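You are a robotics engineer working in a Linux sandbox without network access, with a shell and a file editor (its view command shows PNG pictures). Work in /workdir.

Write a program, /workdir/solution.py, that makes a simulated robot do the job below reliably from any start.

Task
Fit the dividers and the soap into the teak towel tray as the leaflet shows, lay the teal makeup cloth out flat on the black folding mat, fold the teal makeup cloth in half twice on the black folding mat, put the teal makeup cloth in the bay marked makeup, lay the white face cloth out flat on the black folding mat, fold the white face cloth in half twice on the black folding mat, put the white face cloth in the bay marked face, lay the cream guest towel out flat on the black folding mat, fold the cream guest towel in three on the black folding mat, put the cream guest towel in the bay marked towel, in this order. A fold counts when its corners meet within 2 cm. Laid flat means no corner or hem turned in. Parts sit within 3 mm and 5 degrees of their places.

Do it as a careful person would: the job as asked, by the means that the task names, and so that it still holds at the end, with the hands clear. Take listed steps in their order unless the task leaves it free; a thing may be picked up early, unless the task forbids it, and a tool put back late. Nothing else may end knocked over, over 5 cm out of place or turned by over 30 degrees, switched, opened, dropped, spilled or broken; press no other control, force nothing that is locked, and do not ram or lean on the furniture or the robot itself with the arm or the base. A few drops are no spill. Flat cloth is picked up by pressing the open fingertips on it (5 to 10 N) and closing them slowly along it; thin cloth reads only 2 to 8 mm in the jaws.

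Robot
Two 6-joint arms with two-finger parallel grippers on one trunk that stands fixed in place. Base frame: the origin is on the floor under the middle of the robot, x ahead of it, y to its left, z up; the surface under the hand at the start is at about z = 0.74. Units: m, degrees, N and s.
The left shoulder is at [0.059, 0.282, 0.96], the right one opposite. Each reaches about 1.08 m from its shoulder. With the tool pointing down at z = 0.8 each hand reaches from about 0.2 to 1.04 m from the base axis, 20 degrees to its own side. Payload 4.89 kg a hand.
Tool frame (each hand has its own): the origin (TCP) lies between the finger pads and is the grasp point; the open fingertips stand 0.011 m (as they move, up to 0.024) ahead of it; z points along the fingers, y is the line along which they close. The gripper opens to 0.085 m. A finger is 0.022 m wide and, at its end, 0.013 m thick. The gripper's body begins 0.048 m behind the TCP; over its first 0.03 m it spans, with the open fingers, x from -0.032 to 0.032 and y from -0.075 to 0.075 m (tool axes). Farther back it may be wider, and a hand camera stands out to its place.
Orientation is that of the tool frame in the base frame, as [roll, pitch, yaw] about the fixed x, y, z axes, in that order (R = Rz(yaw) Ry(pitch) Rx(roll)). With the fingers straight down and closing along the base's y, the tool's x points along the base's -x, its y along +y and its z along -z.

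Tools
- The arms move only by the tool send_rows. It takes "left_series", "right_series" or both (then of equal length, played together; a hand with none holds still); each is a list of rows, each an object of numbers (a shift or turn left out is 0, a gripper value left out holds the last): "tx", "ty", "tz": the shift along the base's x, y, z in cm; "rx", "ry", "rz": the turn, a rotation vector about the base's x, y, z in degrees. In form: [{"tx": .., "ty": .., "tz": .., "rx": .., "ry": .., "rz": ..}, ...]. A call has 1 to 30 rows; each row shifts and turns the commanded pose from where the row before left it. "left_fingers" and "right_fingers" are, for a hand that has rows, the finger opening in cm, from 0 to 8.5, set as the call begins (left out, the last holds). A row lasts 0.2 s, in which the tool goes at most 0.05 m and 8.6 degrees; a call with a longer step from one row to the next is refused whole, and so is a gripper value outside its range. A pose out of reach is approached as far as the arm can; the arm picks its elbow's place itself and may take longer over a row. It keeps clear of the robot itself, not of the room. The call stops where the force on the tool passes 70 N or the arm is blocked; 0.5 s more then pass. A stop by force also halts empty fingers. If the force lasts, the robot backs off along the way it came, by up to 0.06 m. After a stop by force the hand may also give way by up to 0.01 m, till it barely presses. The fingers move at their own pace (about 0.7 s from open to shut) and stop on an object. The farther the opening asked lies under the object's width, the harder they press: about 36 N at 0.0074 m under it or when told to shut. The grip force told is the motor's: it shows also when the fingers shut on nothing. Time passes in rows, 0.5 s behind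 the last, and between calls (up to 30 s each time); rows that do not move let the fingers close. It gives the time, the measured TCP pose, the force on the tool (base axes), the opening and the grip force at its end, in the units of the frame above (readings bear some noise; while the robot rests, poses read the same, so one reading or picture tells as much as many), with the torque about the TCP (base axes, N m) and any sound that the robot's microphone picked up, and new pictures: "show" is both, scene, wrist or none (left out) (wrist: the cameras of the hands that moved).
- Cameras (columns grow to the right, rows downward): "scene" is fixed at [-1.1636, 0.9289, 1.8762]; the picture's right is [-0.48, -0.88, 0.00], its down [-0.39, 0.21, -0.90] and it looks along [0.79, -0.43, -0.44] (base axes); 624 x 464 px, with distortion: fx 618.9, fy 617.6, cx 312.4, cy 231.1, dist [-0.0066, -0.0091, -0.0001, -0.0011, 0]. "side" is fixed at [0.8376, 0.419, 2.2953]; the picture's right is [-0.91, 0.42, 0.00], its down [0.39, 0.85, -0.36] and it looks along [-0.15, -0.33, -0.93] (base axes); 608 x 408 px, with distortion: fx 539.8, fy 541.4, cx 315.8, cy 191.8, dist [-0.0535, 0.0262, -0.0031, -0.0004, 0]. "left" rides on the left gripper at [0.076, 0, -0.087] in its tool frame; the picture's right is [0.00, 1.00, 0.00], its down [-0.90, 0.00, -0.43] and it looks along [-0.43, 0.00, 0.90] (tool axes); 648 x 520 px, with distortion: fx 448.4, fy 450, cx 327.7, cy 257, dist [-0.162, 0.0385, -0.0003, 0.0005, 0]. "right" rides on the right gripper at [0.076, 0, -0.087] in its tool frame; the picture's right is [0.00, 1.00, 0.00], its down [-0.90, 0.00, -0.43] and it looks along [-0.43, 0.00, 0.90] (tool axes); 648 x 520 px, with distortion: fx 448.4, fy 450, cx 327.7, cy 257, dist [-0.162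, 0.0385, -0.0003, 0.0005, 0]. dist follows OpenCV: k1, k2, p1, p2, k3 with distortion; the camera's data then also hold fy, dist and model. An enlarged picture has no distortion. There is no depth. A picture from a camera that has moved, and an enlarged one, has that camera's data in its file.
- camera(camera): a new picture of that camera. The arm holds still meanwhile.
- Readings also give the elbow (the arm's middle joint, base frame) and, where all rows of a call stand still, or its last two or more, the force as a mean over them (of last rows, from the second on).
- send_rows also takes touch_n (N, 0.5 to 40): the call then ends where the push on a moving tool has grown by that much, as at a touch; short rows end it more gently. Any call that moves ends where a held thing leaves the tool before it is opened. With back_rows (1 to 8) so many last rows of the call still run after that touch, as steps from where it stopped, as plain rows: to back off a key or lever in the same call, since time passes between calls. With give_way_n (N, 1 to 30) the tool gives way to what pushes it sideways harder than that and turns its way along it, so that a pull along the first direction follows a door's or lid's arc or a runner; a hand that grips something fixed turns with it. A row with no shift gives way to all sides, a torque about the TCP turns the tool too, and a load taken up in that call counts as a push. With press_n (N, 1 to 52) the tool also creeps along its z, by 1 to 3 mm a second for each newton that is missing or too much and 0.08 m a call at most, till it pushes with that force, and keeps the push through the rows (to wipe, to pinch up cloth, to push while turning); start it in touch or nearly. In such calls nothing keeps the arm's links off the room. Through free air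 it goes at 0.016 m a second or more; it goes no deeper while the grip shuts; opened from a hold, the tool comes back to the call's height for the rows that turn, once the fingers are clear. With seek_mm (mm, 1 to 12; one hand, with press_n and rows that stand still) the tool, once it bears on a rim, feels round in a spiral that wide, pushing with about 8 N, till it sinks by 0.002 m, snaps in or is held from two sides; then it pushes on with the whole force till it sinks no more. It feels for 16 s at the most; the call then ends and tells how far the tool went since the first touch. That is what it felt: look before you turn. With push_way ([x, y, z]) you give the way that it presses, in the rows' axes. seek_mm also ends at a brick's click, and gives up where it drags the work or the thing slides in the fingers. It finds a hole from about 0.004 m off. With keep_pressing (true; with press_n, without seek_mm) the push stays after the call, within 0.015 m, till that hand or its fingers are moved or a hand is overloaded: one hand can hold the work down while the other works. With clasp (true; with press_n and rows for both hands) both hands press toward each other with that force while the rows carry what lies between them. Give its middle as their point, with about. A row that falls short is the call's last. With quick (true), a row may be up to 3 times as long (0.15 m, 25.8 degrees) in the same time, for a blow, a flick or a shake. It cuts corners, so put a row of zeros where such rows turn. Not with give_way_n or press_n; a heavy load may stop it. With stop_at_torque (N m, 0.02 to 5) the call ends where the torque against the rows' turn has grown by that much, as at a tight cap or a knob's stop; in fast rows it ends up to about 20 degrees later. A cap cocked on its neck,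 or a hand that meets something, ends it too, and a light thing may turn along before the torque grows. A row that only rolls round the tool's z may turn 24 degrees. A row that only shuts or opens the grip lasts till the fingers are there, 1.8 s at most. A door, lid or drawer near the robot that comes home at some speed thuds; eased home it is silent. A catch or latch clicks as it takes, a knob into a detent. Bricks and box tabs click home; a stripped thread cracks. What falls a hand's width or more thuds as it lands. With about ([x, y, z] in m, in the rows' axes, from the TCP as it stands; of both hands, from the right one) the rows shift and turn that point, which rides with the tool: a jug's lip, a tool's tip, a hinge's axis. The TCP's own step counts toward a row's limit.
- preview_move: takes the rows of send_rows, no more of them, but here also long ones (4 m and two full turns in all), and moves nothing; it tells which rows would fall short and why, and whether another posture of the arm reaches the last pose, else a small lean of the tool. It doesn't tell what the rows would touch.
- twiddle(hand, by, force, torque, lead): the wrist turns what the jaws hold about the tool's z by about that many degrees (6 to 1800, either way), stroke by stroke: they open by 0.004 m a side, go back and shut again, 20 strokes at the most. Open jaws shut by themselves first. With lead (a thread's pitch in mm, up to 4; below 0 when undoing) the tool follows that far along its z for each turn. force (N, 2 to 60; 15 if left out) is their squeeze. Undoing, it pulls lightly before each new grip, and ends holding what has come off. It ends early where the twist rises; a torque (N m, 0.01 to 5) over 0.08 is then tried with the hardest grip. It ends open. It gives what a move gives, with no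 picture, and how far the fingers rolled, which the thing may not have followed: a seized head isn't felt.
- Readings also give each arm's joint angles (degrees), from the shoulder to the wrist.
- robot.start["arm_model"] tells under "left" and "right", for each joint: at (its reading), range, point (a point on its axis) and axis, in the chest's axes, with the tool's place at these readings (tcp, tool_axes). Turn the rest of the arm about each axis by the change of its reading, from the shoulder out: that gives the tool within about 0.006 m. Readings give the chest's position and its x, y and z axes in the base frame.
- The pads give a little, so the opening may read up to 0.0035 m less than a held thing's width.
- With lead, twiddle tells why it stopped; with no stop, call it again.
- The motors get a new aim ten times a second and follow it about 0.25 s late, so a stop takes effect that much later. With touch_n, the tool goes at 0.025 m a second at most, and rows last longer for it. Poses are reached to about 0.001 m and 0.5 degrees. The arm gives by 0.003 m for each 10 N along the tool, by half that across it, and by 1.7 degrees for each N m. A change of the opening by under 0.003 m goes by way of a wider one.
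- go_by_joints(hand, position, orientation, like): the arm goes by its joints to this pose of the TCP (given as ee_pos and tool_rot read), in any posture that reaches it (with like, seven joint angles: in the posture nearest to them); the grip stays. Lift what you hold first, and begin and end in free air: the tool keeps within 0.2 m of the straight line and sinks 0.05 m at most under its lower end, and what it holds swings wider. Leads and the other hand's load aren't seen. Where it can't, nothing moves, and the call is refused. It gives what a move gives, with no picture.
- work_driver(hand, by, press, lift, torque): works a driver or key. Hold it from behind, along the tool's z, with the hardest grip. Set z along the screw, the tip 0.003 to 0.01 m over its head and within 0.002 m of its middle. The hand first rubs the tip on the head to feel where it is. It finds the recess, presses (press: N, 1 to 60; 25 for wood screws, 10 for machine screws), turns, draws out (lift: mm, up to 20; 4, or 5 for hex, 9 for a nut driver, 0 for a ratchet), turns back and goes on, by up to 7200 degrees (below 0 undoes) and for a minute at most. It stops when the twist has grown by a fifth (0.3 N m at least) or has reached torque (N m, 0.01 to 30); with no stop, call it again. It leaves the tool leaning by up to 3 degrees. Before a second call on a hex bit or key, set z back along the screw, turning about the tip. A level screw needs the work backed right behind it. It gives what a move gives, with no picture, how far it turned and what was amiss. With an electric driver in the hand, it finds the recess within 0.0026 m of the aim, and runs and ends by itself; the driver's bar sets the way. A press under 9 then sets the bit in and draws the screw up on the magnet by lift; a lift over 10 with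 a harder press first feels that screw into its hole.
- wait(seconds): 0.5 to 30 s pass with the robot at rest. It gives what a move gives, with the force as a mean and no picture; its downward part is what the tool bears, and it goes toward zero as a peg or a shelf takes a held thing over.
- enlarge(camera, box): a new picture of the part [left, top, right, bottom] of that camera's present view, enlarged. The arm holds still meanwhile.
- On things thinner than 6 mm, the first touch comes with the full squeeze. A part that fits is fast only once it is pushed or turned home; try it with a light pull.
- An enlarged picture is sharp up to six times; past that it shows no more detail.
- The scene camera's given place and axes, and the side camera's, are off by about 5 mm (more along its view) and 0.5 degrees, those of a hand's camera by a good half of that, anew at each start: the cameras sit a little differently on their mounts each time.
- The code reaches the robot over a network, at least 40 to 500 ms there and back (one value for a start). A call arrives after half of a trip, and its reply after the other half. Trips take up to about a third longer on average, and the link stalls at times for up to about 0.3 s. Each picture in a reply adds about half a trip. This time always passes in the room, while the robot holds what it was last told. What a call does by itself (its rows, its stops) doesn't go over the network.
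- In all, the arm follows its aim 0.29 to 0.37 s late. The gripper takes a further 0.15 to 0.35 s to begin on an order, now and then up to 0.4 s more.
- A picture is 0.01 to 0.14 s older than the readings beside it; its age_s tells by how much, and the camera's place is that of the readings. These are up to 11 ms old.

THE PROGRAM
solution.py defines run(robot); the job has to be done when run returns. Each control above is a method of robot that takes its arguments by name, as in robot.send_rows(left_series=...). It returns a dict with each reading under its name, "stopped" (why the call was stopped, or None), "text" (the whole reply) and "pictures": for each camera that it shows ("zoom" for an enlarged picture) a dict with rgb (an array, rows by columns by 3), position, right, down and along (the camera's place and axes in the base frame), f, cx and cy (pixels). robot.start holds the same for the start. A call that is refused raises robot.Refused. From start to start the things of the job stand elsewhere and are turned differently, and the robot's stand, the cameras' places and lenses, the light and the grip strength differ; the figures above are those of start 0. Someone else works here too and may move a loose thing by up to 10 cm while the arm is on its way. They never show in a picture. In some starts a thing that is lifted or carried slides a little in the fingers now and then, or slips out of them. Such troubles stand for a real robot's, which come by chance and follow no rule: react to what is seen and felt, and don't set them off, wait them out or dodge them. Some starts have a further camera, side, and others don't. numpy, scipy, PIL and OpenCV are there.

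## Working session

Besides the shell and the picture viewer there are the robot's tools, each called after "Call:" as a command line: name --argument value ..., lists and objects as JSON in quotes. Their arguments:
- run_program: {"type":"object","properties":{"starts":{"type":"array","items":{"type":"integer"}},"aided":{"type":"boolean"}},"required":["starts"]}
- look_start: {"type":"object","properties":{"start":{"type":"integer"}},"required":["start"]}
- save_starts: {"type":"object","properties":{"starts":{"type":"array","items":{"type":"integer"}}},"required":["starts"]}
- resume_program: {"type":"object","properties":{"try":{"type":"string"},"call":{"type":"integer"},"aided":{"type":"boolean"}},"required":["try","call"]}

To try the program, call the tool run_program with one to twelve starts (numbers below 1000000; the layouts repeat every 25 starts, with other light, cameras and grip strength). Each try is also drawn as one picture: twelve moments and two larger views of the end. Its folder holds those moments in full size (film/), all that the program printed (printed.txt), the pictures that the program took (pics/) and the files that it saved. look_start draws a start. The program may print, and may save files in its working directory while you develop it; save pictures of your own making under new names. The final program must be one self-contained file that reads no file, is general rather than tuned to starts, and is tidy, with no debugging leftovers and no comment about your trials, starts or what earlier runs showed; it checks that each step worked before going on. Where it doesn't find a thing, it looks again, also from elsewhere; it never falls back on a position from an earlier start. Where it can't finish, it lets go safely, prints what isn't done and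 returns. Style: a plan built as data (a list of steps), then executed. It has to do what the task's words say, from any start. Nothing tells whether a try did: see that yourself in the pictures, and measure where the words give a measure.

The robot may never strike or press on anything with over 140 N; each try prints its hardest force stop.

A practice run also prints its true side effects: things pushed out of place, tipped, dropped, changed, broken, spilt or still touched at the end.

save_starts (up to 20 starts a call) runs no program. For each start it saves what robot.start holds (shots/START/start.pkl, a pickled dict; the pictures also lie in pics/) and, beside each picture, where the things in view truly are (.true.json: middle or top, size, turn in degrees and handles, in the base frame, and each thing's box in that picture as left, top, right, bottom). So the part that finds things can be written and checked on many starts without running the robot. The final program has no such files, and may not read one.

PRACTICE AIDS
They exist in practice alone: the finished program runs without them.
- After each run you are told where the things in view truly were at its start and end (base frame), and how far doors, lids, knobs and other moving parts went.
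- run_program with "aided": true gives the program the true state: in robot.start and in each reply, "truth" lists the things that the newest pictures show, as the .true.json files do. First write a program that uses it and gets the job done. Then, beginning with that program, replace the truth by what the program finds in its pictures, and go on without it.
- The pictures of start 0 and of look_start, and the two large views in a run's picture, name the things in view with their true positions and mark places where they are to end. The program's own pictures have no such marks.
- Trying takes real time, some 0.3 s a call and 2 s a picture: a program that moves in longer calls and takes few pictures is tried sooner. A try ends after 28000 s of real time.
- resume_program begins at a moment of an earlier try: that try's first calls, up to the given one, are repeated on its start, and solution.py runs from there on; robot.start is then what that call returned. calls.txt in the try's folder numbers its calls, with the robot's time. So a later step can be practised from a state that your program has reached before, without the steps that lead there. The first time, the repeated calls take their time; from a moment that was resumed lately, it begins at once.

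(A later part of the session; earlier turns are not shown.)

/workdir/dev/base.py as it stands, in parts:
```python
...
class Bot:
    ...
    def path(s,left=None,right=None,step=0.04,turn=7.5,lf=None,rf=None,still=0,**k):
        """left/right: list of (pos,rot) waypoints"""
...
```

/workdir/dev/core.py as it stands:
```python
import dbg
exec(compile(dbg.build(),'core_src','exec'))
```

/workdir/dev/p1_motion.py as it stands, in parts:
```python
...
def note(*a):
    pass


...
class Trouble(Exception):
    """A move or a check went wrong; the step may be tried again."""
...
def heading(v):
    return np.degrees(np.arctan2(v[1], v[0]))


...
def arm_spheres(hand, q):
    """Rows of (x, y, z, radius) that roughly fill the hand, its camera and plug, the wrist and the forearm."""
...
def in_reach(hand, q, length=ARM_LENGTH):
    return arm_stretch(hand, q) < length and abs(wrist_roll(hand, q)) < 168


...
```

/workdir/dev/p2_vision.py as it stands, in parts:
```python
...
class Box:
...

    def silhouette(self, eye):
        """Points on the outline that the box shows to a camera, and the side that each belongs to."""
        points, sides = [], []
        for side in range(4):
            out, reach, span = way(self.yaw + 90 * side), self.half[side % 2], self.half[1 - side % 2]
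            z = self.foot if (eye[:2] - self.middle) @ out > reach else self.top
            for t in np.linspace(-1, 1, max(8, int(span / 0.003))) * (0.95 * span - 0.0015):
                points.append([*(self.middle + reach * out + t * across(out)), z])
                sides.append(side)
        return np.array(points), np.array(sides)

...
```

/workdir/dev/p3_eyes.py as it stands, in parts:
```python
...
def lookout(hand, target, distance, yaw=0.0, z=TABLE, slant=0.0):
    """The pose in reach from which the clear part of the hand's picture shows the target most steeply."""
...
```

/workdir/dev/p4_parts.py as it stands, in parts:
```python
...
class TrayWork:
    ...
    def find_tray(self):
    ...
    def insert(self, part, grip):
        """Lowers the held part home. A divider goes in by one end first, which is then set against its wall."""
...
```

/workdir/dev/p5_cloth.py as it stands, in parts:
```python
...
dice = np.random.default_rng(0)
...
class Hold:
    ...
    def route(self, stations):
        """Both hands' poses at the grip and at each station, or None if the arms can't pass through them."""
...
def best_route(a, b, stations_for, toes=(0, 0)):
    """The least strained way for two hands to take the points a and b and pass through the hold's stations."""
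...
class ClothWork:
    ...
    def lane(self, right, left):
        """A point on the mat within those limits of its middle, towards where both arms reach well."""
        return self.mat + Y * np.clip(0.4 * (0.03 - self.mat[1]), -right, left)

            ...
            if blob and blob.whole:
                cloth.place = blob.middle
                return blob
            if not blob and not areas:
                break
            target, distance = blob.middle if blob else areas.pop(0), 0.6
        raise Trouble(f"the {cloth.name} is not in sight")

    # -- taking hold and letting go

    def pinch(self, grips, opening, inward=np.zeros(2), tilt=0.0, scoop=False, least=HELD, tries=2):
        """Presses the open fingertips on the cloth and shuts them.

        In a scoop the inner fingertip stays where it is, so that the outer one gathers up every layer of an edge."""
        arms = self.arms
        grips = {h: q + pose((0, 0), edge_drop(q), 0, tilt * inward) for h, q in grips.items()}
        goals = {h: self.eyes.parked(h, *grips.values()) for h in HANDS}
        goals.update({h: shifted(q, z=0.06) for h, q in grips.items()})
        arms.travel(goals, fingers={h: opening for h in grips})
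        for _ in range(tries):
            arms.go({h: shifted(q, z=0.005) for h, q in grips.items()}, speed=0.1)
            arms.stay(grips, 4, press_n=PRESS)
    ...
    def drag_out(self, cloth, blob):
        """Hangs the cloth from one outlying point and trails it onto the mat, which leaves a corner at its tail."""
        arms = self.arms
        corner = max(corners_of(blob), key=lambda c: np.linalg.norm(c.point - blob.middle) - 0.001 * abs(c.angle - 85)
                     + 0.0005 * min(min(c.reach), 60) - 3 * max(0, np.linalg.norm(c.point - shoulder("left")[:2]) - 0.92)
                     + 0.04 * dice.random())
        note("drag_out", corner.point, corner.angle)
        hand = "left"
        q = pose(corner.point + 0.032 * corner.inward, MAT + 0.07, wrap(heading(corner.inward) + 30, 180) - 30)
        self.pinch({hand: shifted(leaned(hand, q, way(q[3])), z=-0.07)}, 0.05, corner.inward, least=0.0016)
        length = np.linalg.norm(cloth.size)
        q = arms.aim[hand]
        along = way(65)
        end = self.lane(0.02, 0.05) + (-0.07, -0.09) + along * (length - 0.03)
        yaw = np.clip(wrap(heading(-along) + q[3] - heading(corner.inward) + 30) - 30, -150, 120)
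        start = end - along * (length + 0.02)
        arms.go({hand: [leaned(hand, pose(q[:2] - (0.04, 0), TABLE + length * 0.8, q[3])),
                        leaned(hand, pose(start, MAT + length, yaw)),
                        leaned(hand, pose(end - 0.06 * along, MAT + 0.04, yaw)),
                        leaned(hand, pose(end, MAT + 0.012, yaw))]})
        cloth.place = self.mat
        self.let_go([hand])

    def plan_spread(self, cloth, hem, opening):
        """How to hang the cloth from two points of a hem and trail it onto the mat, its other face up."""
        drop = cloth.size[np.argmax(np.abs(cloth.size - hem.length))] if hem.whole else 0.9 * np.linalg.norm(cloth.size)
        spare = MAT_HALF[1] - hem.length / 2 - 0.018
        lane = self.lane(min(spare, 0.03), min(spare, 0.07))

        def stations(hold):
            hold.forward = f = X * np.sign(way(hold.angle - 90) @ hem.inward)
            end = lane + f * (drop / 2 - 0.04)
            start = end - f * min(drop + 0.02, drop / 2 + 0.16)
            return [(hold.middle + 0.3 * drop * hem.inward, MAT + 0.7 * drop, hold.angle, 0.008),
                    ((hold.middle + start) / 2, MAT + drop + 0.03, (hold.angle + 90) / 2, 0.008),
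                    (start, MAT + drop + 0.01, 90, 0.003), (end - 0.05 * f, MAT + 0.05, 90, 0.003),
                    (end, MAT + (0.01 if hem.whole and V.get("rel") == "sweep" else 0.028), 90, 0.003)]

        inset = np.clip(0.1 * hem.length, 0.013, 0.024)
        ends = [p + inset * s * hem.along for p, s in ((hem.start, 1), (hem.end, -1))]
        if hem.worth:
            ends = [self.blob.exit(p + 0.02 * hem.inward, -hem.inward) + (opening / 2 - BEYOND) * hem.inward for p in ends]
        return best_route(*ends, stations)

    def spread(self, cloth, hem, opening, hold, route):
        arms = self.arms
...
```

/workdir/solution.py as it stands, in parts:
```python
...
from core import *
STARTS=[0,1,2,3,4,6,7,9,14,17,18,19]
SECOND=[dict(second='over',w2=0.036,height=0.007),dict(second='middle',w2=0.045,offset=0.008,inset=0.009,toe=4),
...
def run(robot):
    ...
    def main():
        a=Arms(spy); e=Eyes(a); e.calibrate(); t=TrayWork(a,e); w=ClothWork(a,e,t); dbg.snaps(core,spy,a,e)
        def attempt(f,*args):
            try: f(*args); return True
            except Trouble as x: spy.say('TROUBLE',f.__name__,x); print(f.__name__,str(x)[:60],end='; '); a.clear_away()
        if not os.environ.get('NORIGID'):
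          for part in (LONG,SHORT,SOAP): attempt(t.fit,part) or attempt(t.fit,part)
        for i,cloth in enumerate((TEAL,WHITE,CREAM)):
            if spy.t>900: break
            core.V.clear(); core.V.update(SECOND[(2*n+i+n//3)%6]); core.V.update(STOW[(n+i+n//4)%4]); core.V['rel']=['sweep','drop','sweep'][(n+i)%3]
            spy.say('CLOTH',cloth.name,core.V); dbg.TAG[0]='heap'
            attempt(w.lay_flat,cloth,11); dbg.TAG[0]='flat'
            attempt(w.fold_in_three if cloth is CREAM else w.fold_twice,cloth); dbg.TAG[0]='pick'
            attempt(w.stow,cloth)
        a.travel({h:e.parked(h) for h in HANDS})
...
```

```bash
cd /workdir; seq 0 24 | xargs -P2 -I{} sh -c 'cd /tmp/x_start{}; OMP_NUM_THREADS=1 python /tmp/fk3.py; grep -A12 EXC log.txt'; grep -E "^# (middle|over|three|no route|spread)" /tmp/x_start1/log.txt | cut -c1-200
```

```text
0 [ 0.595 -0.07 ] noroute 0 t 498.6 cpu 16
1 [0.645 0.28 ] noroute 5 t 483.6 cpu 24
2 [ 0.645 -0.22 ] noroute 0 t 495.6 cpu 17
3 [0.595 0.03 ] noroute 0 t 496.0 cpu 15
4 [ 0.645 -0.07 ] noroute 0 t 493.8 cpu 19
5 [ 0.645 -0.07 ] noroute 0 t 495.4 cpu 15
7 [ 0.545 -0.02 ] noroute 0 t 491.0 cpu 15
6 [0.645 0.03 ] noroute 0 t 499.0 cpu 19
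8 [ 0.595 -0.07 ] noroute 0 t 496.8 cpu 12
9 [0.645 0.08 ] noroute 0 t 495.6 cpu 17
10 [ 0.645 -0.02 ] noroute 0 t 497.0 cpu 18
11 [ 0.495 -0.07 ] noroute 0 t 494.2 cpu 14
12 [ 0.645 -0.02 ] noroute 0 t 495.0 cpu 18
13 [ 0.645 -0.02 ] noroute 0 t 497.8 cpu 20
15 [ 0.645 -0.12 ] noroute 0 t 497.0 cpu 17
14 [ 0.695 -0.17 ] noroute 1 t 502.8 cpu 26
16 [ 0.645 -0.12 ] noroute 0 t 500.4 cpu 19
17 [0.545 0.03 ] noroute 0 t 496.6 cpu 16
18 [0.595 0.03 ] noroute 0 t 496.2 cpu 16
19 [0.645 0.08 ] noroute 0 t 499.4 cpu 23
20 [ 0.645 -0.02 ] noroute 0 t 497.2 cpu 19
21 [ 0.645 -0.02 ] noroute 0 t 495.4 cpu 18
23 [ 0.595 -0.07 ] noroute 0 t 497.4 cpu 13
22 [0.645 0.08 ] noroute 0 t 496.8 cpu 19
24 [0.545 0.03 ] noroute 0 t 495.2 cpu 16
# spread [0.536 0.242] [0.728 0.189] 0.199 False 165 {'right': 0, 'left': -180} [1. 0.] {'second': 'over', 'w2': 0.044, 'height': 0.006, 'w3': 0.045, 'tilt3': 3.5, 'flip': False, 'low': 0.01, 'rel': '
# no route [0.767 0.313] [0.519 0.306]
# no route [0.767 0.313] [0.519 0.306]
# spread [0.523 0.187] [0.771 0.194] 0.249 True 182 {'right': 0, 'left': -180} [1. 0.] {'second': 'over', 'w2': 0.044, 'height': 0.006, 'w3': 0.045, 'tilt3': 3.5, 'flip': False, 'low': 0.01, 'rel': 'd
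# spread [0.527 0.368] [0.527 0.132] 0.236 True 90 {'right': 0, 'left': -180} [1. 0.] {'second': 'over', 'w2': 0.044, 'height': 0.006, 'w3': 0.045, 'tilt3': 3.5, 'flip': False, 'low': 0.01, 'rel': 'dr
# middle 0 {'right': 0, 'left': 0} [array([-2.   , -0.011]), array([4.   , 0.022])] [array([-2., 35.]), array([ 2., 35.])]
# over 89 {'right': 0, 'left': -180} [array([-0.043, -4.   ]), array([0.108, 9.999])]
# no route [0.75  0.348] [0.553 0.374]
# no route [0.75  0.348] [0.553 0.374]
# spread [0.535 0.236] [0.732 0.21 ] 0.199 False 173 {'right': 0, 'left': -180} [1. 0.] {'second': 'middle', 'w2': 0.055, 'offset': 0.012, 'inset': 0.01, 'toe': 3, 'w3': 0.036, 'tilt3': 5, 'flip': Tru
# no route [0.768 0.314] [0.518 0.305]
# spread [0.522 0.186] [0.771 0.195] 0.249 True 182 {'right': 0, 'left': -180} [1. 0.] {'second': 'middle', 'w2': 0.055, 'offset': 0.012, 'inset': 0.01, 'toe': 3, 'w3': 0.036, 'tilt3': 5, 'flip': True
# spread [0.526 0.366] [0.528 0.131] 0.236 True 91 {'right': 0, 'left': -180} [1. 0.] {'second': 'middle', 'w2': 0.055, 'offset': 0.012, 'inset': 0.01, 'toe': 3, 'w3': 0.036, 'tilt3': 5, 'flip': True,
# middle 0 {'right': 0, 'left': 0} [array([-2.   ,  0.007]), array([ 4.   , -0.014])] [array([-2., 35.]), array([ 2., 35.])]
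# middle 89 {'right': 0, 'left': -180} [array([-0.129, -4.998]), array([0.155, 5.998])] [array([35., -5.]), array([35.,  8.])]
# spread [0.526 0.261] [0.706 0.176] 0.199 False 155 {'right': 0, 'left': -180} [1. 0.] {'second': 'over', 'w2': 0.032, 'height': 0.008, 'w3': 0.058, 'tilt3': 3, 'flip': False, 'low': 0.008, 'rel': 's
# spread [0.773 0.302] [0.524 0.317] 0.249 True 177 {'right': 0, 'left': -180} [-1. -0.] {'second': 'over', 'w2': 0.032, 'height': 0.008, 'w3': 0.058, 'tilt3': 3, 'flip': False, 'low': 0.008, 'rel': '
# spread [0.765 0.097] [0.761 0.405] 0.308 True 91 {'right': 0, 'left': -180} [-1. -0.] {'second': 'over', 'w2': 0.032, 'height': 0.008, 'w3': 0.058, 'tilt3': 3, 'flip': False, 'low': 0.008, 'rel': 's
# three -2.3760560446249457 {'right': 0, 'left': 0} [array([-1.998,  0.083]), array([ 3.997, -0.166])]
```

```bash
cd /workdir; python - <<'E'
s=open('dev/p5_cloth.py').read()
s=s.replace('''        lane = self.lane(min(spare, 0.03), min(spare, 0.07))

        def stations(hold):
            hold.forward = f = X * np.sign(way(hold.angle - 90) @ hem.inward)
''','''        lane = self.lane(min(spare, 0.03 * hem.whole), min(spare, 0.07))
        angle = 90 + (0 if hem.whole else np.clip(1.1 * heading(self.mat), -25, 25))

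        def stations(hold):
            hold.forward = f = way(angle - 90) * np.sign(way(hold.angle - 90) @ hem.inward)
''')
s=s.replace('''(hold.angle + 90) / 2, 0.008),
                    (start, MAT + drop + 0.01, 90, 0.003), (end - 0.05 * f, MAT + 0.05, 90, 0.003),''','''(hold.angle + angle) / 2, 0.008),
                    (start, MAT + drop + 0.01, angle, 0.003), (end - 0.05 * f, MAT + 0.05, angle, 0.003),''')
s=s.replace('''else 0.028), 90, 0.003)]''','''else 0.028), angle, 0.003)]''')
s=s.replace('''        return best_route(*ends, stations)

    def spread''','''        hold, route = best_route(*ends, stations)
        if not all(self.clears_tray(q) for q in route[0].values()):
            raise Trouble("the hem lies too near the tray")
        return hold, route

    def spread''')
s=s.replace('''    # -- taking hold and letting go
''','''    # -- taking hold and letting go

    def clears_tray(self, q):
        knuckles = [q[:2] + s * 0.055 * way(q[3] + 90) - 0.05 * np.radians(q[4:]) for s in (1, -1)]
        return min(self.trays.tray.distance(p) for p in knuckles) > 0.025
''')
s=s.replace('''                     + 0.04 * dice.random())
        note("drag_out"''','''                     - (self.trays.tray.distance(c.point) < 0.06) + 0.04 * dice.random())
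        note("drag_out"''')
open('dev/p5_cloth.py','w').write(s)
s=open('dev/p2_vision.py').read()
s=s.replace('''    def silhouette(self, eye):''','''    def distance(self, xy):
        local = np.array([way(self.yaw), way(self.yaw + 90)]) @ (xy - self.middle)
        return np.linalg.norm(np.maximum(np.abs(local) - self.half, 0))

    def silhouette(self, eye):''')
open('dev/p2_vision.py','w').write(s)
s=open('solution.py').read()
s=s.replace("        for i,cloth in","        else: t.find_tray()\n        for i,cloth in")
open('solution.py','w').write(s)
E
echo 1 2 14 11 | tr ' ' '\n' | xargs -P2 -I{} sh -c 'cd /tmp/x_start{}; OMP_NUM_THREADS=1 python /tmp/fk3.py; grep -A12 EXC log.txt'; python - <<'E'
import sys; sys.path.insert(0,'/workdir/dev'); import core,numpy as np
from core import *
for m in [(0.645,0.28),(0.645,-0.22),(0.495,-0.07)]:
  for d in [(1,1),(-1,1),(1,-1),(-1,-1),(-1,0)]:
    h='left' if m[1]>0 else 'right'; d=np.array(d)
    q=lookout(h,np.array(m),0.27,float(np.clip(heading(-d),-135,135)),MAT,52); print(m,d,np.round(q,2),in_reach(h,q), np.round(arm_spheres(h,q)[:,2].min(),2))
E
```

```text
2 [ 0.645 -0.22 ] noroute 1 t 497.0 cpu 21
1 [0.645 0.28 ] noroute 5 t 482.4 cpu 24
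11 [ 0.495 -0.07 ] noroute 0 t 495.0 cpu 14
14 [ 0.695 -0.17 ] noroute 0 t 500.8 cpu 22
(0.645, 0.28) [1 1] [   0.7     0.34    0.87 -135.    -26.52  -26.52] True 0.88
(0.645, 0.28) [-1  1] [  0.59   0.34   0.87 -45.    26.52 -26.52] True 0.88
(0.645, 0.28) [ 1 -1] [  0.7    0.22   0.87 135.   -26.52  26.52] True 0.88
(0.645, 0.28) [-1 -1] [ 0.59  0.22  0.87 45.   26.52 26.52] True 0.88
(0.645, 0.28) [-1  0] [ 0.56  0.28  0.87  0.   37.5   0.  ] True 0.88
(0.645, -0.22) [1 1] [   0.7    -0.16    0.87 -135.    -26.52  -26.52] True 0.88
(0.645, -0.22) [-1  1] [  0.59  -0.16   0.87 -45.    26.52 -26.52] True 0.88
(0.645, -0.22) [ 1 -1] [  0.7   -0.28   0.87 135.   -26.52  26.52] True 0.88
(0.645, -0.22) [-1 -1] [ 0.59 -0.28  0.87 45.   26.52 26.52] True 0.88
(0.645, -0.22) [-1  0] [ 0.56 -0.22  0.87  0.   37.5   0.  ] True 0.88
(0.495, -0.07) [1 1] [ 5.500e-01 -1.000e-02  8.700e-01 -1.350e+02 -2.652e+01 -2.652e+01] False 0.88
(0.495, -0.07) [-1  1] [ 4.400e-01 -1.000e-02  8.700e-01 -4.500e+01  2.652e+01 -2.652e+01] True 0.88
(0.495, -0.07) [ 1 -1] [ 5.500e-01 -1.300e-01  8.700e-01  1.350e+02 -2.652e+01  2.652e+01] True 0.88
(0.495, -0.07) [-1 -1] [ 0.44 -0.13  0.87 45.   26.52 26.52] True 0.88
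(0.495, -0.07) [-1  0] [ 0.41 -0.07  0.87  0.   37.5   0.  ] True 0.88
```

```bash
cd /workdir; sed -i 's/STARTS=\[0,1,2,3,4,6,7,9,14,17,18,19\]/STARTS=[0,1,2,3,4,6,7,9,11,14,15,19]/' solution.py
```

```text
(no output)
```

Call:
run_program --starts '[0,1,2,3,4,6,7,9,11,14,15,19]' --aided true

```text
start 0: the program ran to its end; ended at 1109 s after 495 calls; force stops 0; side effects: none; picture: runs/017_start0/film.png
truly, at the start (base frame, m): long divider middle [0.901, -0.446, 0.767], turned -89.0 degrees; short divider middle [0.868, -0.424, 0.767], turned -89.0 degrees; green bath soap middle [0.828, -0.15, 0.755], turned 159.0 degrees; teal makeup cloth middle [0.508, 0.282, 0.755]; black folding mat top [0.595, -0.07, 0.743], turned -90.0 degrees; bay marked makeup top [0.729, -0.374, 0.746], turned -90.0 degrees; white face cloth middle [0.751, 0.317, 0.758]; bay marked face top [0.547, -0.374, 0.746], turned -90.0 degrees; cream guest towel middle [0.825, 0.059, 0.76]; bay marked towel top [0.669, -0.532, 0.746], turned -90.0 degrees; teak towel tray middle [0.638, -0.45, 0.766], turned -90.0 degrees; slotted beech block middle [0.885, -0.367, 0.75], turned -89.0 degrees; slotted beech block middle [0.887, -0.482, 0.75], turned -89.0 degrees
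truly, at the end (base frame, m): long divider middle [0.573, -0.436, 0.769], turned -177.0 degrees; short divider middle [0.569, -0.357, 0.778], turned -87.0 degrees; green bath soap middle [0.427, -0.536, 0.761], turned 93.0 degrees; teal makeup cloth middle [0.652, -0.36, 0.756]; black folding mat top [0.595, -0.07, 0.743], turned -90.0 degrees; bay marked makeup top [0.66, -0.352, 0.746], turned -87.0 degrees; white face cloth middle [0.529, -0.294, 0.785]; bay marked face top [0.478, -0.361, 0.746], turned -87.0 degrees; cream guest towel middle [0.519, 0.036, 0.758]; bay marked towel top [0.608, -0.512, 0.746], turned -87.0 degrees; teak towel tray middle [0.573, -0.432, 0.766], turned -87.0 degrees
fold_twice an arm fell short of its aim; lay_flat the white face cloth won't lie flat; fold_twice an arm fell short of its aim; stow the tray is not in sight; lay_flat the cream guest towel won't lie flat; stow the tray is not in sight;

start 1: the program ran to its end; ended at 1053 s after 479 calls; force stops 0; side effects: none; picture: runs/017_start1/film.png
truly, at the start (base frame, m): long divider middle [0.947, -0.036, 0.767], turned -84.0 degrees; short divider middle [0.912, -0.017, 0.767], turned -84.0 degrees; green bath soap middle [0.877, 0.241, 0.755], turned 9.0 degrees; teal makeup cloth middle [0.594, 0.628, 0.759]; black folding mat top [0.645, 0.28, 0.743], turned -90.0 degrees; white face cloth middle [0.841, 0.695, 0.757]; cream guest towel middle [0.88, 0.415, 0.762]; bay marked towel top [0.719, -0.182, 0.746], turned -90.0 degrees
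truly, at the end (base frame, m): long divider middle [0.686, -0.103, 0.769], turned 180.0 degrees; short divider middle [0.685, -0.023, 0.769], turned -90.0 degrees; green bath soap middle [0.536, -0.197, 0.761], turned -89.0 degrees; teal makeup cloth middle [0.744, 0.039, 0.77]; black folding mat top [0.645, 0.28, 0.743], turned -90.0 degrees; bay marked makeup top [0.777, -0.024, 0.746], turned -90.0 degrees; white face cloth middle [0.603, -0.04, 0.761]; bay marked face top [0.595, -0.024, 0.746], turned -90.0 degrees; cream guest towel middle [0.681, 0.382, 0.754]; bay marked towel top [0.717, -0.182, 0.746], turned -90.0 degrees; teak towel tray middle [0.686, -0.1, 0.766], turned -90.0 degrees
fit the long divider has moved; lay_flat the teal makeup cloth won't lie flat; fold_twice the two hands can't take the cloth there; lay_flat the cream guest towel won't lie flat; fold_in_three the two hands can't take the cloth there; stow the tray is not in sight;

start 2: the program ran to its end; ended at 1156 s after 514 calls; force stops 0; side effects: none; picture: runs/017_start2/film.png
truly, at the start (base frame, m): long divider middle [0.968, -0.569, 0.767], turned -79.0 degrees; short divider middle [0.932, -0.554, 0.767], turned -79.0 degrees; green bath soap middle [0.867, -0.261, 0.755], turned -63.0 degrees; teal makeup cloth middle [0.553, 0.125, 0.761]; black folding mat top [0.645, -0.22, 0.743], turned -90.0 degrees; bay marked makeup top [0.779, -0.524, 0.746], turned -90.0 degrees; white face cloth middle [0.806, 0.23, 0.758]; bay marked face top [0.597, -0.524, 0.746], turned -90.0 degrees; cream guest towel middle [0.932, -0.119, 0.759]; bay marked towel top [0.719, -0.682, 0.746], turned -90.0 degrees; teak towel tray middle [0.688, -0.6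, 0.766], turned -90.0 degrees; slotted beech block middle [0.938, -0.494, 0.75], turned -79.0 degrees
truly, at the end (base frame, m): long divider middle [0.689, -0.606, 0.769], turned 179.0 degrees; short divider middle [0.69, -0.527, 0.769], turned -91.0 degrees; green bath soap middle [0.535, -0.697, 0.761], turned -90.0 degrees; teal makeup cloth middle [0.793, -0.499, 0.771]; black folding mat top [0.645, -0.22, 0.743], turned -90.0 degrees; bay marked makeup top [0.78, -0.529, 0.746], turned -91.0 degrees; white face cloth middle [0.621, -0.518, 0.759]; bay marked face top [0.598, -0.526, 0.746], turned -91.0 degrees; cream guest towel middle [0.724, -0.593, 0.77]; bay marked towel top [0.718, -0.686, 0.746], turned -91.0 degrees; teak towel tray middle [0.688, -0.603, 0.766], turned -91.0 degrees
lay_flat the cream guest towel won't lie flat;

start 3: the program ran to its end; ended at 1003 s after 420 calls; force stops 0; side effects: none; picture: runs/017_start3/film.png
truly, at the start (base frame, m): long divider middle [0.898, -0.253, 0.767], turned -85.0 degrees; short divider middle [0.864, -0.234, 0.767], turned -85.0 degrees; green bath soap middle [0.834, -0.032, 0.755], turned 99.0 degrees; teal makeup cloth middle [0.535, 0.361, 0.762]; black folding mat top [0.595, 0.03, 0.743], turned -90.0 degrees; bay marked makeup top [0.729, -0.274, 0.746], turned -90.0 degrees; white face cloth middle [0.764, 0.385, 0.759]; bay marked face top [0.547, -0.274, 0.746], turned -90.0 degrees; cream guest towel middle [0.896, 0.097, 0.763]; bay marked towel top [0.669, -0.432, 0.746], turned -90.0 degrees
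truly, at the end (base frame, m): long divider middle [0.623, -0.356, 0.769], turned -179.0 degrees; short divider middle [0.621, -0.277, 0.769], turned -89.0 degrees; green bath soap middle [0.474, -0.452, 0.761], turned 91.0 degrees; teal makeup cloth middle [0.709, -0.276, 0.757]; black folding mat top [0.595, 0.03, 0.743], turned -90.0 degrees; bay marked makeup top [0.712, -0.276, 0.746], turned -89.0 degrees; white face cloth middle [0.521, -0.282, 0.753]; bay marked face top [0.53, -0.279, 0.746], turned -89.0 degrees; cream guest towel middle [0.586, -0.075, 0.748]; bay marked towel top [0.655, -0.435, 0.746], turned -89.0 degrees; teak towel tray middle [0.623, -0.354, 0.766], turned -89.0 degrees
fold_twice an arm fell short of its aim; fold_twice an arm fell short of its aim; lay_flat the cream guest towel won't lie flat; stow the tray is not in sight;

start 4: the program ran to its end; ended at 1328 s after 539 calls; force stops 0; side effects: none; picture: runs/017_start4/film.png
truly, at the start (base frame, m): long divider middle [0.959, -0.332, 0.767], turned -95.0 degrees; short divider middle [0.928, -0.307, 0.767], turned -95.0 degrees; green bath soap middle [0.916, -0.094, 0.755], turned -21.0 degrees; teal makeup cloth middle [0.65, 0.279, 0.76]; black folding mat top [0.645, -0.07, 0.743], turned -90.0 degrees; bay marked makeup top [0.779, -0.374, 0.746], turned -90.0 degrees; white face cloth middle [0.827, 0.335, 0.757]; bay marked face top [0.597, -0.374, 0.746], turned -90.0 degrees; cream guest towel middle [0.924, 0.012, 0.763]; bay marked towel top [0.719, -0.532, 0.746], turned -90.0 degrees
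truly, at the end (base frame, m): long divider middle [0.685, -0.437, 0.769], turned -178.0 degrees; short divider middle [0.683, -0.358, 0.769], turned -88.0 degrees; green bath soap middle [0.539, -0.534, 0.761], turned -88.0 degrees; teal makeup cloth middle [0.782, -0.357, 0.756]; black folding mat top [0.645, -0.07, 0.743], turned -90.0 degrees; bay marked makeup top [0.774, -0.355, 0.746], turned -88.0 degrees; white face cloth middle [0.592, -0.372, 0.76]; bay marked face top [0.592, -0.361, 0.746], turned -88.0 degrees; cream guest towel middle [0.624, 0.056, 0.758]; bay marked towel top [0.719, -0.515, 0.746], turned -88.0 degrees; teak towel tray middle [0.685, -0.434, 0.766], turned -88.0 degrees
fit the long divider is not between the fingers; lay_flat the teal makeup cloth won't lie flat; fold_twice an arm fell short of its aim; fold_twice an arm fell short of its aim; lay_flat the cream guest towel won't lie flat; stow the tray is not in sight;

start 6: the program ran to its end; ended at 1048 s after 430 calls; force stops 0; side effects: none; picture: runs/017_start6/film.png
truly, at the start (base frame, m): long divider middle [0.944, -0.377, 0.767], turned -94.0 degrees; short divider middle [0.913, -0.352, 0.767], turned -94.0 degrees; green bath soap middle [0.877, -0.075, 0.755], turned -100.0 degrees; teal makeup cloth middle [0.617, 0.408, 0.761]; black folding mat top [0.645, 0.03, 0.743], turned -90.0 degrees; bay marked makeup top [0.779, -0.274, 0.746], turned -90.0 degrees; white face cloth middle [0.805, 0.369, 0.759]; bay marked face top [0.597, -0.274, 0.746], turned -90.0 degrees; cream guest towel middle [0.955, 0.13, 0.76]; bay marked towel top [0.719, -0.432, 0.746], turned -90.0 degrees; teak towel tray middle [0.688, -0.35, 0.766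], turned -90.0 degrees
truly, at the end (base frame, m): long divider middle [0.656, -0.351, 0.769], turned -177.0 degrees; short divider middle [0.652, -0.273, 0.769], turned -87.0 degrees; green bath soap middle [0.511, -0.454, 0.761], turned -87.0 degrees; teal makeup cloth middle [0.731, -0.257, 0.761]; black folding mat top [0.645, 0.03, 0.743], turned -90.0 degrees; bay marked makeup top [0.743, -0.268, 0.746], turned -87.0 degrees; white face cloth middle [0.554, -0.286, 0.76]; bay marked face top [0.562, -0.278, 0.746], turned -87.0 degrees; cream guest towel middle [0.955, 0.13, 0.76]; bay marked towel top [0.692, -0.429, 0.746], turned -87.0 degrees; teak towel tray middle [0.657, -0.349, 0.766], turned -87.0 degrees
fold_twice an arm fell short of its aim; lay_flat the white face cloth won't lie flat;

start 7: the program ran to its end; ended at 1095 s after 442 calls; force stops 0; side effects: none; picture: runs/017_start7/film.png
truly, at the start (base frame, m): long divider middle [0.872, -0.356, 0.767], turned -84.0 degrees; short divider middle [0.837, -0.337, 0.767], turned -84.0 degrees; green bath soap middle [0.826, -0.032, 0.755], turned 64.0 degrees; teal makeup cloth middle [0.482, 0.301, 0.762]; black folding mat top [0.545, -0.02, 0.743], turned -90.0 degrees; bay marked makeup top [0.679, -0.324, 0.746], turned -90.0 degrees; white face cloth middle [0.743, 0.357, 0.757]; bay marked face top [0.497, -0.324, 0.746], turned -90.0 degrees; cream guest towel middle [0.834, 0.099, 0.758]; bay marked towel top [0.619, -0.482, 0.746], turned -90.0 degrees; teak towel tray middle [0.588, -0.4, 0.766], turned -90.0 degrees; slotted beech block middle [0.849, -0.278, 0.75], turned -84.0 degrees; slotted beech block middle [0.861, -0.392, 0.75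], turned -84.0 degrees; leaflet middle [1.02, -0.419, 0.873], turned -90.0 degrees
truly, at the end (base frame, m): long divider middle [0.588, -0.402, 0.769], turned 180.0 degrees; short divider middle [0.588, -0.323, 0.769], turned -90.0 degrees; green bath soap middle [0.437, -0.496, 0.761], turned 90.0 degrees; teal makeup cloth middle [0.661, -0.325, 0.757]; black folding mat top [0.545, -0.02, 0.743], turned -90.0 degrees; bay marked makeup top [0.678, -0.323, 0.746], turned -90.0 degrees; white face cloth middle [0.499, -0.319, 0.761]; bay marked face top [0.496, -0.323, 0.746], turned -90.0 degrees; cream guest towel middle [0.621, -0.478, 0.757]; bay marked towel top [0.618, -0.481, 0.746], turned -90.0 degrees; teak towel tray middle [0.587, -0.399, 0.766], turned -90.0 degrees

start 9: the program ran to its end; ended at 1075 s after 487 calls; force stops 0; side effects: none; picture: runs/017_start9/film.png
truly, at the start (base frame, m): long divider middle [0.945, -0.203, 0.767], turned -88.0 degrees; short divider middle [0.911, -0.181, 0.767], turned -88.0 degrees; green bath soap middle [0.923, 0.038, 0.755], turned 105.0 degrees; teal makeup cloth middle [0.593, 0.381, 0.763]; black folding mat top [0.645, 0.08, 0.743], turned -90.0 degrees; bay marked makeup top [0.779, -0.224, 0.746], turned -90.0 degrees; white face cloth middle [0.789, 0.493, 0.757]; bay marked face top [0.597, -0.224, 0.746], turned -90.0 degrees; cream guest towel middle [0.902, 0.222, 0.757]; bay marked towel top [0.719, -0.382, 0.746], turned -90.0 degrees; teak towel tray middle [0.688, -0.3, 0.766], turned -90.0 degrees; slotted beech block middle [0.931, -0.238, 0.75], turned -88.0 degrees; slotted beech block middle [0.927, -0.123, 0.75], turned -88.0 degrees
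truly, at the end (base frame, m): long divider middle [0.664, -0.301, 0.769], turned -178.0 degrees; short divider middle [0.661, -0.222, 0.77], turned -88.0 degrees; green bath soap middle [0.517, -0.399, 0.761], turned 93.0 degrees; teal makeup cloth middle [0.775, -0.219, 0.766]; black folding mat top [0.645, 0.08, 0.743], turned -90.0 degrees; bay marked makeup top [0.752, -0.219, 0.746], turned -88.0 degrees; white face cloth middle [0.6, -0.057, 0.757]; bay marked face top [0.57, -0.225, 0.746], turned -88.0 degrees; cream guest towel middle [0.719, -0.373, 0.765]; bay marked towel top [0.697, -0.379, 0.746], turned -88.0 degrees; teak towel tray middle [0.663, -0.298, 0.766], turned -88.0 degrees
fold_twice an arm fell short of its aim; stow the tray is not in sight; lay_flat the cream guest towel won't lie flat;

start 11: the program ran to its end; ended at 882 s after 389 calls; force stops 0; side effects: none; picture: runs/017_start11/film.png
truly, at the start (base frame, m): long divider middle [0.793, -0.446, 0.767], turned -96.0 degrees; short divider middle [0.762, -0.42, 0.767], turned -96.0 degrees; green bath soap middle [0.728, -0.086, 0.755], turned 26.0 degrees; teal makeup cloth middle [0.46, 0.265, 0.76]; black folding mat top [0.495, -0.07, 0.743], turned -90.0 degrees; bay marked makeup top [0.629, -0.374, 0.746], turned -90.0 degrees; white face cloth middle [0.692, 0.322, 0.757]; bay marked face top [0.447, -0.374, 0.746], turned -90.0 degrees; cream guest towel middle [0.764, 0.028, 0.759]; bay marked towel top [0.569, -0.532, 0.746], turned -90.0 degrees; teak towel tray middle [0.538, -0.45, 0.766], turned -90.0 degrees; slotted beech block middle [0.786, -0.365, 0.75], turned -96.0 degrees; slotted beech block middle [0.774, -0.479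, 0.75], turned -96.0 degrees; leaflet middle [0.959, -0.536, 0.873], turned -87.0 degrees
truly, at the end (base frame, m): long divider middle [0.508, -0.452, 0.769], turned -178.0 degrees; short divider middle [0.506, -0.373, 0.769], turned -88.0 degrees; green bath soap middle [0.361, -0.55, 0.761], turned 93.0 degrees; teal makeup cloth middle [0.623, -0.344, 0.765]; black folding mat top [0.495, -0.07, 0.743], turned -90.0 degrees; bay marked makeup top [0.597, -0.369, 0.746], turned -88.0 degrees; white face cloth middle [0.579, 0.186, 0.752]; bay marked face top [0.415, -0.375, 0.746], turned -88.0 degrees; cream guest towel middle [0.764, 0.027, 0.759]; bay marked towel top [0.542, -0.529, 0.746], turned -88.0 degrees; teak towel tray middle [0.508, -0.448, 0.766], turned -88.0 degrees
fold_twice an arm fell short of its aim; fold_twice an arm fell short of its aim; stow the tray is not in sight; lay_flat the cream guest towel won't lie flat; stow the tray is not in sight;

start 14: the program ran to its end; ended at 1022 s after 452 calls; force stops 0; side effects: none; picture: runs/017_start14/film.png
truly, at the start (base frame, m): long divider middle [0.989, -0.509, 0.767], turned -89.0 degrees; short divider middle [0.955, -0.488, 0.767], turned -89.0 degrees; green bath soap middle [0.936, -0.248, 0.755], turned -87.0 degrees; teal makeup cloth middle [0.655, 0.215, 0.758]; black folding mat top [0.695, -0.17, 0.743], turned -90.0 degrees; bay marked makeup top [0.829, -0.474, 0.746], turned -90.0 degrees; white face cloth middle [0.864, 0.162, 0.758]; bay marked face top [0.647, -0.474, 0.746], turned -90.0 degrees; cream guest towel middle [0.955, -0.108, 0.759]; bay marked towel top [0.769, -0.632, 0.746], turned -90.0 degrees
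truly, at the end (base frame, m): long divider middle [0.735, -0.551, 0.769], turned -180.0 degrees; short divider middle [0.735, -0.472, 0.769], turned -90.0 degrees; green bath soap middle [0.585, -0.645, 0.761], turned -90.0 degrees; teal makeup cloth middle [0.842, -0.442, 0.77]; black folding mat top [0.695, -0.17, 0.743], turned -90.0 degrees; bay marked makeup top [0.827, -0.472, 0.746], turned -90.0 degrees; white face cloth middle [0.646, -0.479, 0.754]; bay marked face top [0.645, -0.472, 0.746], turned -90.0 degrees; cream guest towel middle [0.666, -0.062, 0.748]; bay marked towel top [0.767, -0.63, 0.746], turned -90.0 degrees; teak towel tray middle [0.736, -0.548, 0.766], turned -90.0 degrees
lay_flat the cream guest towel won't lie flat; stow the tray is not in sight;

start 15: the program ran to its end; ended at 1059 s after 474 calls; force stops 0; side effects: none; picture: runs/017_start15/film.png
truly, at the start (base frame, m): long divider middle [0.993, -0.556, 0.763], turned -91.0 degrees; short divider middle [0.912, -0.418, 0.767], turned -91.0 degrees; green bath soap middle [0.903, -0.241, 0.755], turned 96.0 degrees; teal makeup cloth middle [0.599, 0.184, 0.765]; black folding mat top [0.645, -0.12, 0.743], turned -90.0 degrees; bay marked makeup top [0.779, -0.424, 0.746], turned -90.0 degrees; white face cloth middle [0.795, 0.26, 0.76]; bay marked face top [0.597, -0.424, 0.746], turned -90.0 degrees; cream guest towel middle [0.924, -0.009, 0.758]; bay marked towel top [0.719, -0.582, 0.746], turned -90.0 degrees; teak towel tray middle [0.688, -0.5, 0.766], turned -90.0 degrees
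truly, at the end (base frame, m): long divider middle [0.684, -0.5, 0.769], turned -180.0 degrees; short divider middle [0.683, -0.421, 0.77], turned -89.0 degrees; green bath soap middle [0.535, -0.593, 0.761], turned 90.0 degrees; teal makeup cloth middle [0.768, -0.414, 0.758]; black folding mat top [0.645, -0.12, 0.743], turned -90.0 degrees; bay marked makeup top [0.774, -0.42, 0.746], turned -90.0 degrees; white face cloth middle [0.59, -0.421, 0.753]; bay marked face top [0.592, -0.422, 0.746], turned -90.0 degrees; cream guest towel middle [0.725, -0.569, 0.752]; bay marked towel top [0.715, -0.579, 0.746], turned -90.0 degrees; teak towel tray middle [0.683, -0.497, 0.766], turned -90.0 degrees
fit the long divider did not go down; fold_twice an arm fell short of its aim; fold_twice an arm fell short of its aim;

start 19: the program ran to its end; ended at 1187 s after 523 calls; force stops 0; side effects: none; picture: runs/017_start19/film.png
truly, at the start (base frame, m): long divider middle [0.961, -0.215, 0.767], turned -88.0 degrees; short divider middle [0.927, -0.194, 0.767], turned -88.0 degrees; green bath soap middle [0.855, 0.039, 0.755], turned -180.0 degrees; teal makeup cloth middle [0.587, 0.401, 0.761]; black folding mat top [0.645, 0.08, 0.743], turned -90.0 degrees; bay marked makeup top [0.779, -0.224, 0.746], turned -90.0 degrees; white face cloth middle [0.83, 0.45, 0.757]; bay marked face top [0.597, -0.224, 0.746], turned -90.0 degrees; cream guest towel middle [0.924, 0.197, 0.764]; bay marked towel top [0.719, -0.382, 0.746], turned -90.0 degrees
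truly, at the end (base frame, m): long divider middle [0.688, -0.3, 0.769], turned 180.0 degrees; short divider middle [0.687, -0.222, 0.769], turned -90.0 degrees; green bath soap middle [0.537, -0.392, 0.761], turned 90.0 degrees; teal makeup cloth middle [0.741, -0.212, 0.761]; black folding mat top [0.645, 0.08, 0.743], turned -90.0 degrees; white face cloth middle [0.708, -0.393, 0.76]; bay marked face top [0.596, -0.222, 0.746], turned -90.0 degrees; cream guest towel middle [0.924, 0.197, 0.764]; bay marked towel top [0.718, -0.38, 0.746], turned -90.0 degrees; teak towel tray middle [0.687, -0.298, 0.766], turned -90.0 degrees
lay_flat the teal makeup cloth won't lie flat; fold_twice the two hands can't take the cloth there; stow stopped in row 3 (right hand): the held thing left the tool;; lay_flat the cream guest towel won't lie flat; fold_in_three the two hands can't take the cloth there;
```

```bash
cd /workdir; cat > tools/states.sh <<'E'
#!/bin/bash
for d in $(ls -d /workdir/runs/$1_* | sort -t t -k4 -n); do echo "== ${d##*_}"; grep -E '^# (STATE|TROUBLE|CLOTH)' $d/log.txt | awk '{ if ($2=="STATE") printf "%s:%d ", substr($3,1,1),$4*100; else if ($2=="CLOTH") printf "\n%s: ", $3; else printf "[%s %s %s] ", $3,$(NF-1),$NF}'; echo; done
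E
chmod +x tools/states.sh; tools/states.sh 017; grep -h "fold_twice an arm" -B6 runs/017_start3/log.txt | cut -c1-230
```

```text
== start0

teal: N:30 d:39 p:59 p:61 w:96 [fold_twice its aim] 
white: N:32 d:40 p:62 p:92 p:88 p:78 p:72 p:84 p:90 p:70 p:96 [lay_flat lie flat] [fold_twice its aim] [stow in sight] 
cream: N:35 w:35 p:95 s:42 p:55 p:89 p:77 p:69 p:73 p:72 d:39 [lay_flat lie flat] [stow in sight] 
== start1
[fit has moved] 
teal: N:24 d:26 d:42 [stopped measured one] d:42 d:38 d:40 d:41 d:39 d:29 d:36 d:30 [lay_flat lie flat] [fold_twice cloth there] 
white: N:35 d:49 p:63 p:59 w:96 
cream: N:23 d:35 d:31 p:48 d:32 p:46 p:37 d:39 d:43 d:43 p:69 [lay_flat lie flat] [fold_in_three cloth there] [stow in sight] 
== start11

teal: N:27 d:45 p:69 w:95 [fold_twice its aim] 
white: N:33 d:52 p:68 p:91 w:96 [fold_twice its aim] [stow in sight] 
cream: N:38 p:41 w:74 w:72 w:74 w:74 w:73 d:29 s:36 d:26 s:33 [lay_flat lie flat] [stow in sight] 
== start14

teal: N:23 d:31 p:63 s:54 w:95 
white: N:33 d:47 p:83 w:85 w:97 
cream: N:24 d:34 d:44 d:51 p:72 w:93 w:98 w:88 p:97 w:97 w:96 [lay_flat lie flat] [stow in sight] 
== start15
[fit go down] 
teal: N:21 d:47 p:67 p:79 p:80 w:96 [fold_twice its aim] 
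white: N:31 d:56 p:92 w:90 w:91 w:94 w:95 [fold_twice its aim] 
cream: N:33 d:28 d:36 p:71 p:81 p:78 p:77 w:95 w:96 
== start19

teal: N:27 d:34 p:41 s:34 d:29 p:40 p:38 p:62 p:70 p:67 s:42 [lay_flat lie flat] [fold_twice cloth there] 
white: N:35 d:54 p:61 p:68 [stopped measured one] p:70 p:93 w:90 w:95 [stow measured one] 
cream: N:18 p:20 p:23 d:45 p:54 p:49 w:72 w:68 w:73 w:64 w:71 [lay_flat lie flat] [fold_in_three cloth there] 
== start2

teal: N:27 d:45 p:68 w:96 
white: N:34 d:35 s:41 d:39 d:39 p:60 w:65 w:94 w:96 
cream: N:27 d:32 d:32 d:34 d:35 d:36 s:51 d:48 w:59 p:52 d:41 [lay_flat lie flat] 
== start3

teal: N:28 d:39 p:52 p:73 w:95 [fold_twice its aim] 
white: N:34 d:56 p:65 w:97 [fold_twice its aim] 
cream: N:25 d:42 p:58 w:95 w:91 p:95 w:96 w:96 w:94 w:94 w:97 [lay_flat lie flat] [stow in sight] 
== start4
[fit the fingers] 
teal: N:32 d:39 s:44 d:42 s:45 p:62 p:52 w:78 w:95 w:87 w:94 [lay_flat lie flat] [fold_twice its aim] 
white: N:34 d:49 p:56 w:63 w:95 w:92 w:95 [fold_twice its aim] 
cream: N:26 d:27 d:38 s:47 p:52 p:72 p:69 p:55 p:69 p:62 d:49 [lay_flat lie flat] [stow in sight] 
== start6

teal: N:22 d:29 p:31 s:36 p:35 s:84 w:95 w:95 w:96 [fold_twice its aim] 
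white: N:30 d:38 p:33 p:32 p:50 w:54 p:47 p:57 w:92 w:93 w:96 [lay_flat lie flat] 
== start7

teal: N:27 d:39 p:54 w:92 w:96 
white: N:32 d:45 p:54 w:85 w:98 
cream: N:27 d:30 s:45 d:36 p:93 p:87 p:96 w:96 w:96 w:98 
== start9

teal: N:26 d:25 p:27 p:57 w:95 w:85 w:95 [fold_twice its aim] 
white: N:32 d:40 p:71 p:78 w:94 w:96 [stow in sight] 
cream: N:29 d:28 p:41 p:30 s:45 p:48 p:52 p:39 p:56 p:68 s:29 [lay_flat lie flat] 
# pinched 0.042 [('left', 0.0019, 28.9, 0), ('right', 0.0026, 28.5, 2)]
141 t=309.4 (15) 12  L [0.4949,0.1148,0.9016] [-180,0,180] F[1.0,-0.7,-0.6] w0.0019 g29.2 R [0.6927,0.1136,0.9011] [180,2,0] F[-0.4,-0.2,0.7] w0.0026 g28.2 
142 t=312.4 (16) 10  L [0.4988,-0.0285,0.7753] [145,5,178] F[0.0,0.6,-0.2] w0.0019 g28.9 R [0.6936,-0.0274,0.7749] [-146,1,1] F[-0.2,0.7,-0.9] w0.0026 g29.2 
143 t=313.9 (7) 1 {'left_fingers': 2.0, 'right_fingers': 2.0} L [0.4989,-0.0283,0.7752] [145,5,178] F[-0.2,0.0,-0.4] w0.0198 g0.1 R [0.6936,-0.0273,0.7749] [-146,1,1] F[-0.2,0.9,-0.7] w0.0205 g0.0 
144 t=315.9 (4) 5  L [0.4937,-0.0546,0.8465] [145,6,178] F[0.4,0.6,-0.1] w0.0198 g0.0 R [0.6913,-0.0514,0.8461] [-146,2,0] F[0.1,-0.8,-0.9] w0.0205 g0.0 
145 t=318.3 (3) 22 {'left_fingers': 8.5} L [0.4675,0.0326,0.8462] [145,6,178] F[-0.1,-0.7,-0.4] w0.0852 g0.1 R [0.673,-0.1144,0.8492] [-146,2,0] F[0.4,-0.2,0.0] w0.0205 g0.0 
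# TROUBLE fold_twice an arm fell short of its aim
--
# pinched 0.042 [('left', 0.0024, 25.6, 2), ('right', 0.0027, 28.9, 2)]
215 t=495.8 (16) 12  L [0.4999,0.1161,0.9055] [180,0,-180] F[0.0,-0.1,-0.4] w0.0024 g25.5 R [0.693,0.1177,0.9052] [-180,2,0] F[-0.7,-0.1,-0.3] w0.0027 g28.6 
216 t=498.8 (16) 10  L [0.4967,-0.0285,0.775] [145,6,178] F[0.0,-0.4,0.3] w0.0024 g25.3 R [0.6922,-0.033,0.7738] [-146,2,0] F[-0.1,0.5,0.4] w0.0027 g28.6 
217 t=500.3 (6) 1 {'left_fingers': 2.0, 'right_fingers': 2.0} L [0.4966,-0.0284,0.775] [145,6,178] F[-0.3,0.2,-0.9] w0.0206 g0.1 R [0.6922,-0.0326,0.774] [-146,2,0] F[-0.3,-0.1,-0.3] w0.0204 g0.0 
218 t=502.3 (5) 5  L [0.496,-0.055,0.8466] [145,6,178] F[-1.0,0.7,-0.3] w0.0206 g0.1 R [0.6904,-0.0565,0.8486] [-146,1,0] F[0.4,-0.2,0.2] w0.0204 g0.0 
219 t=504.7 (3) 22 {'left_fingers': 8.5} L [0.4723,0.0308,0.8467] [145,5,178] F[0.4,0.1,0.0] w0.0852 g0.0 R [0.6746,-0.1083,0.8488] [-146,2,0] F[0.0,-1.0,0.4] w0.0204 g0.0 
# TROUBLE fold_twice an arm fell short of its aim
```

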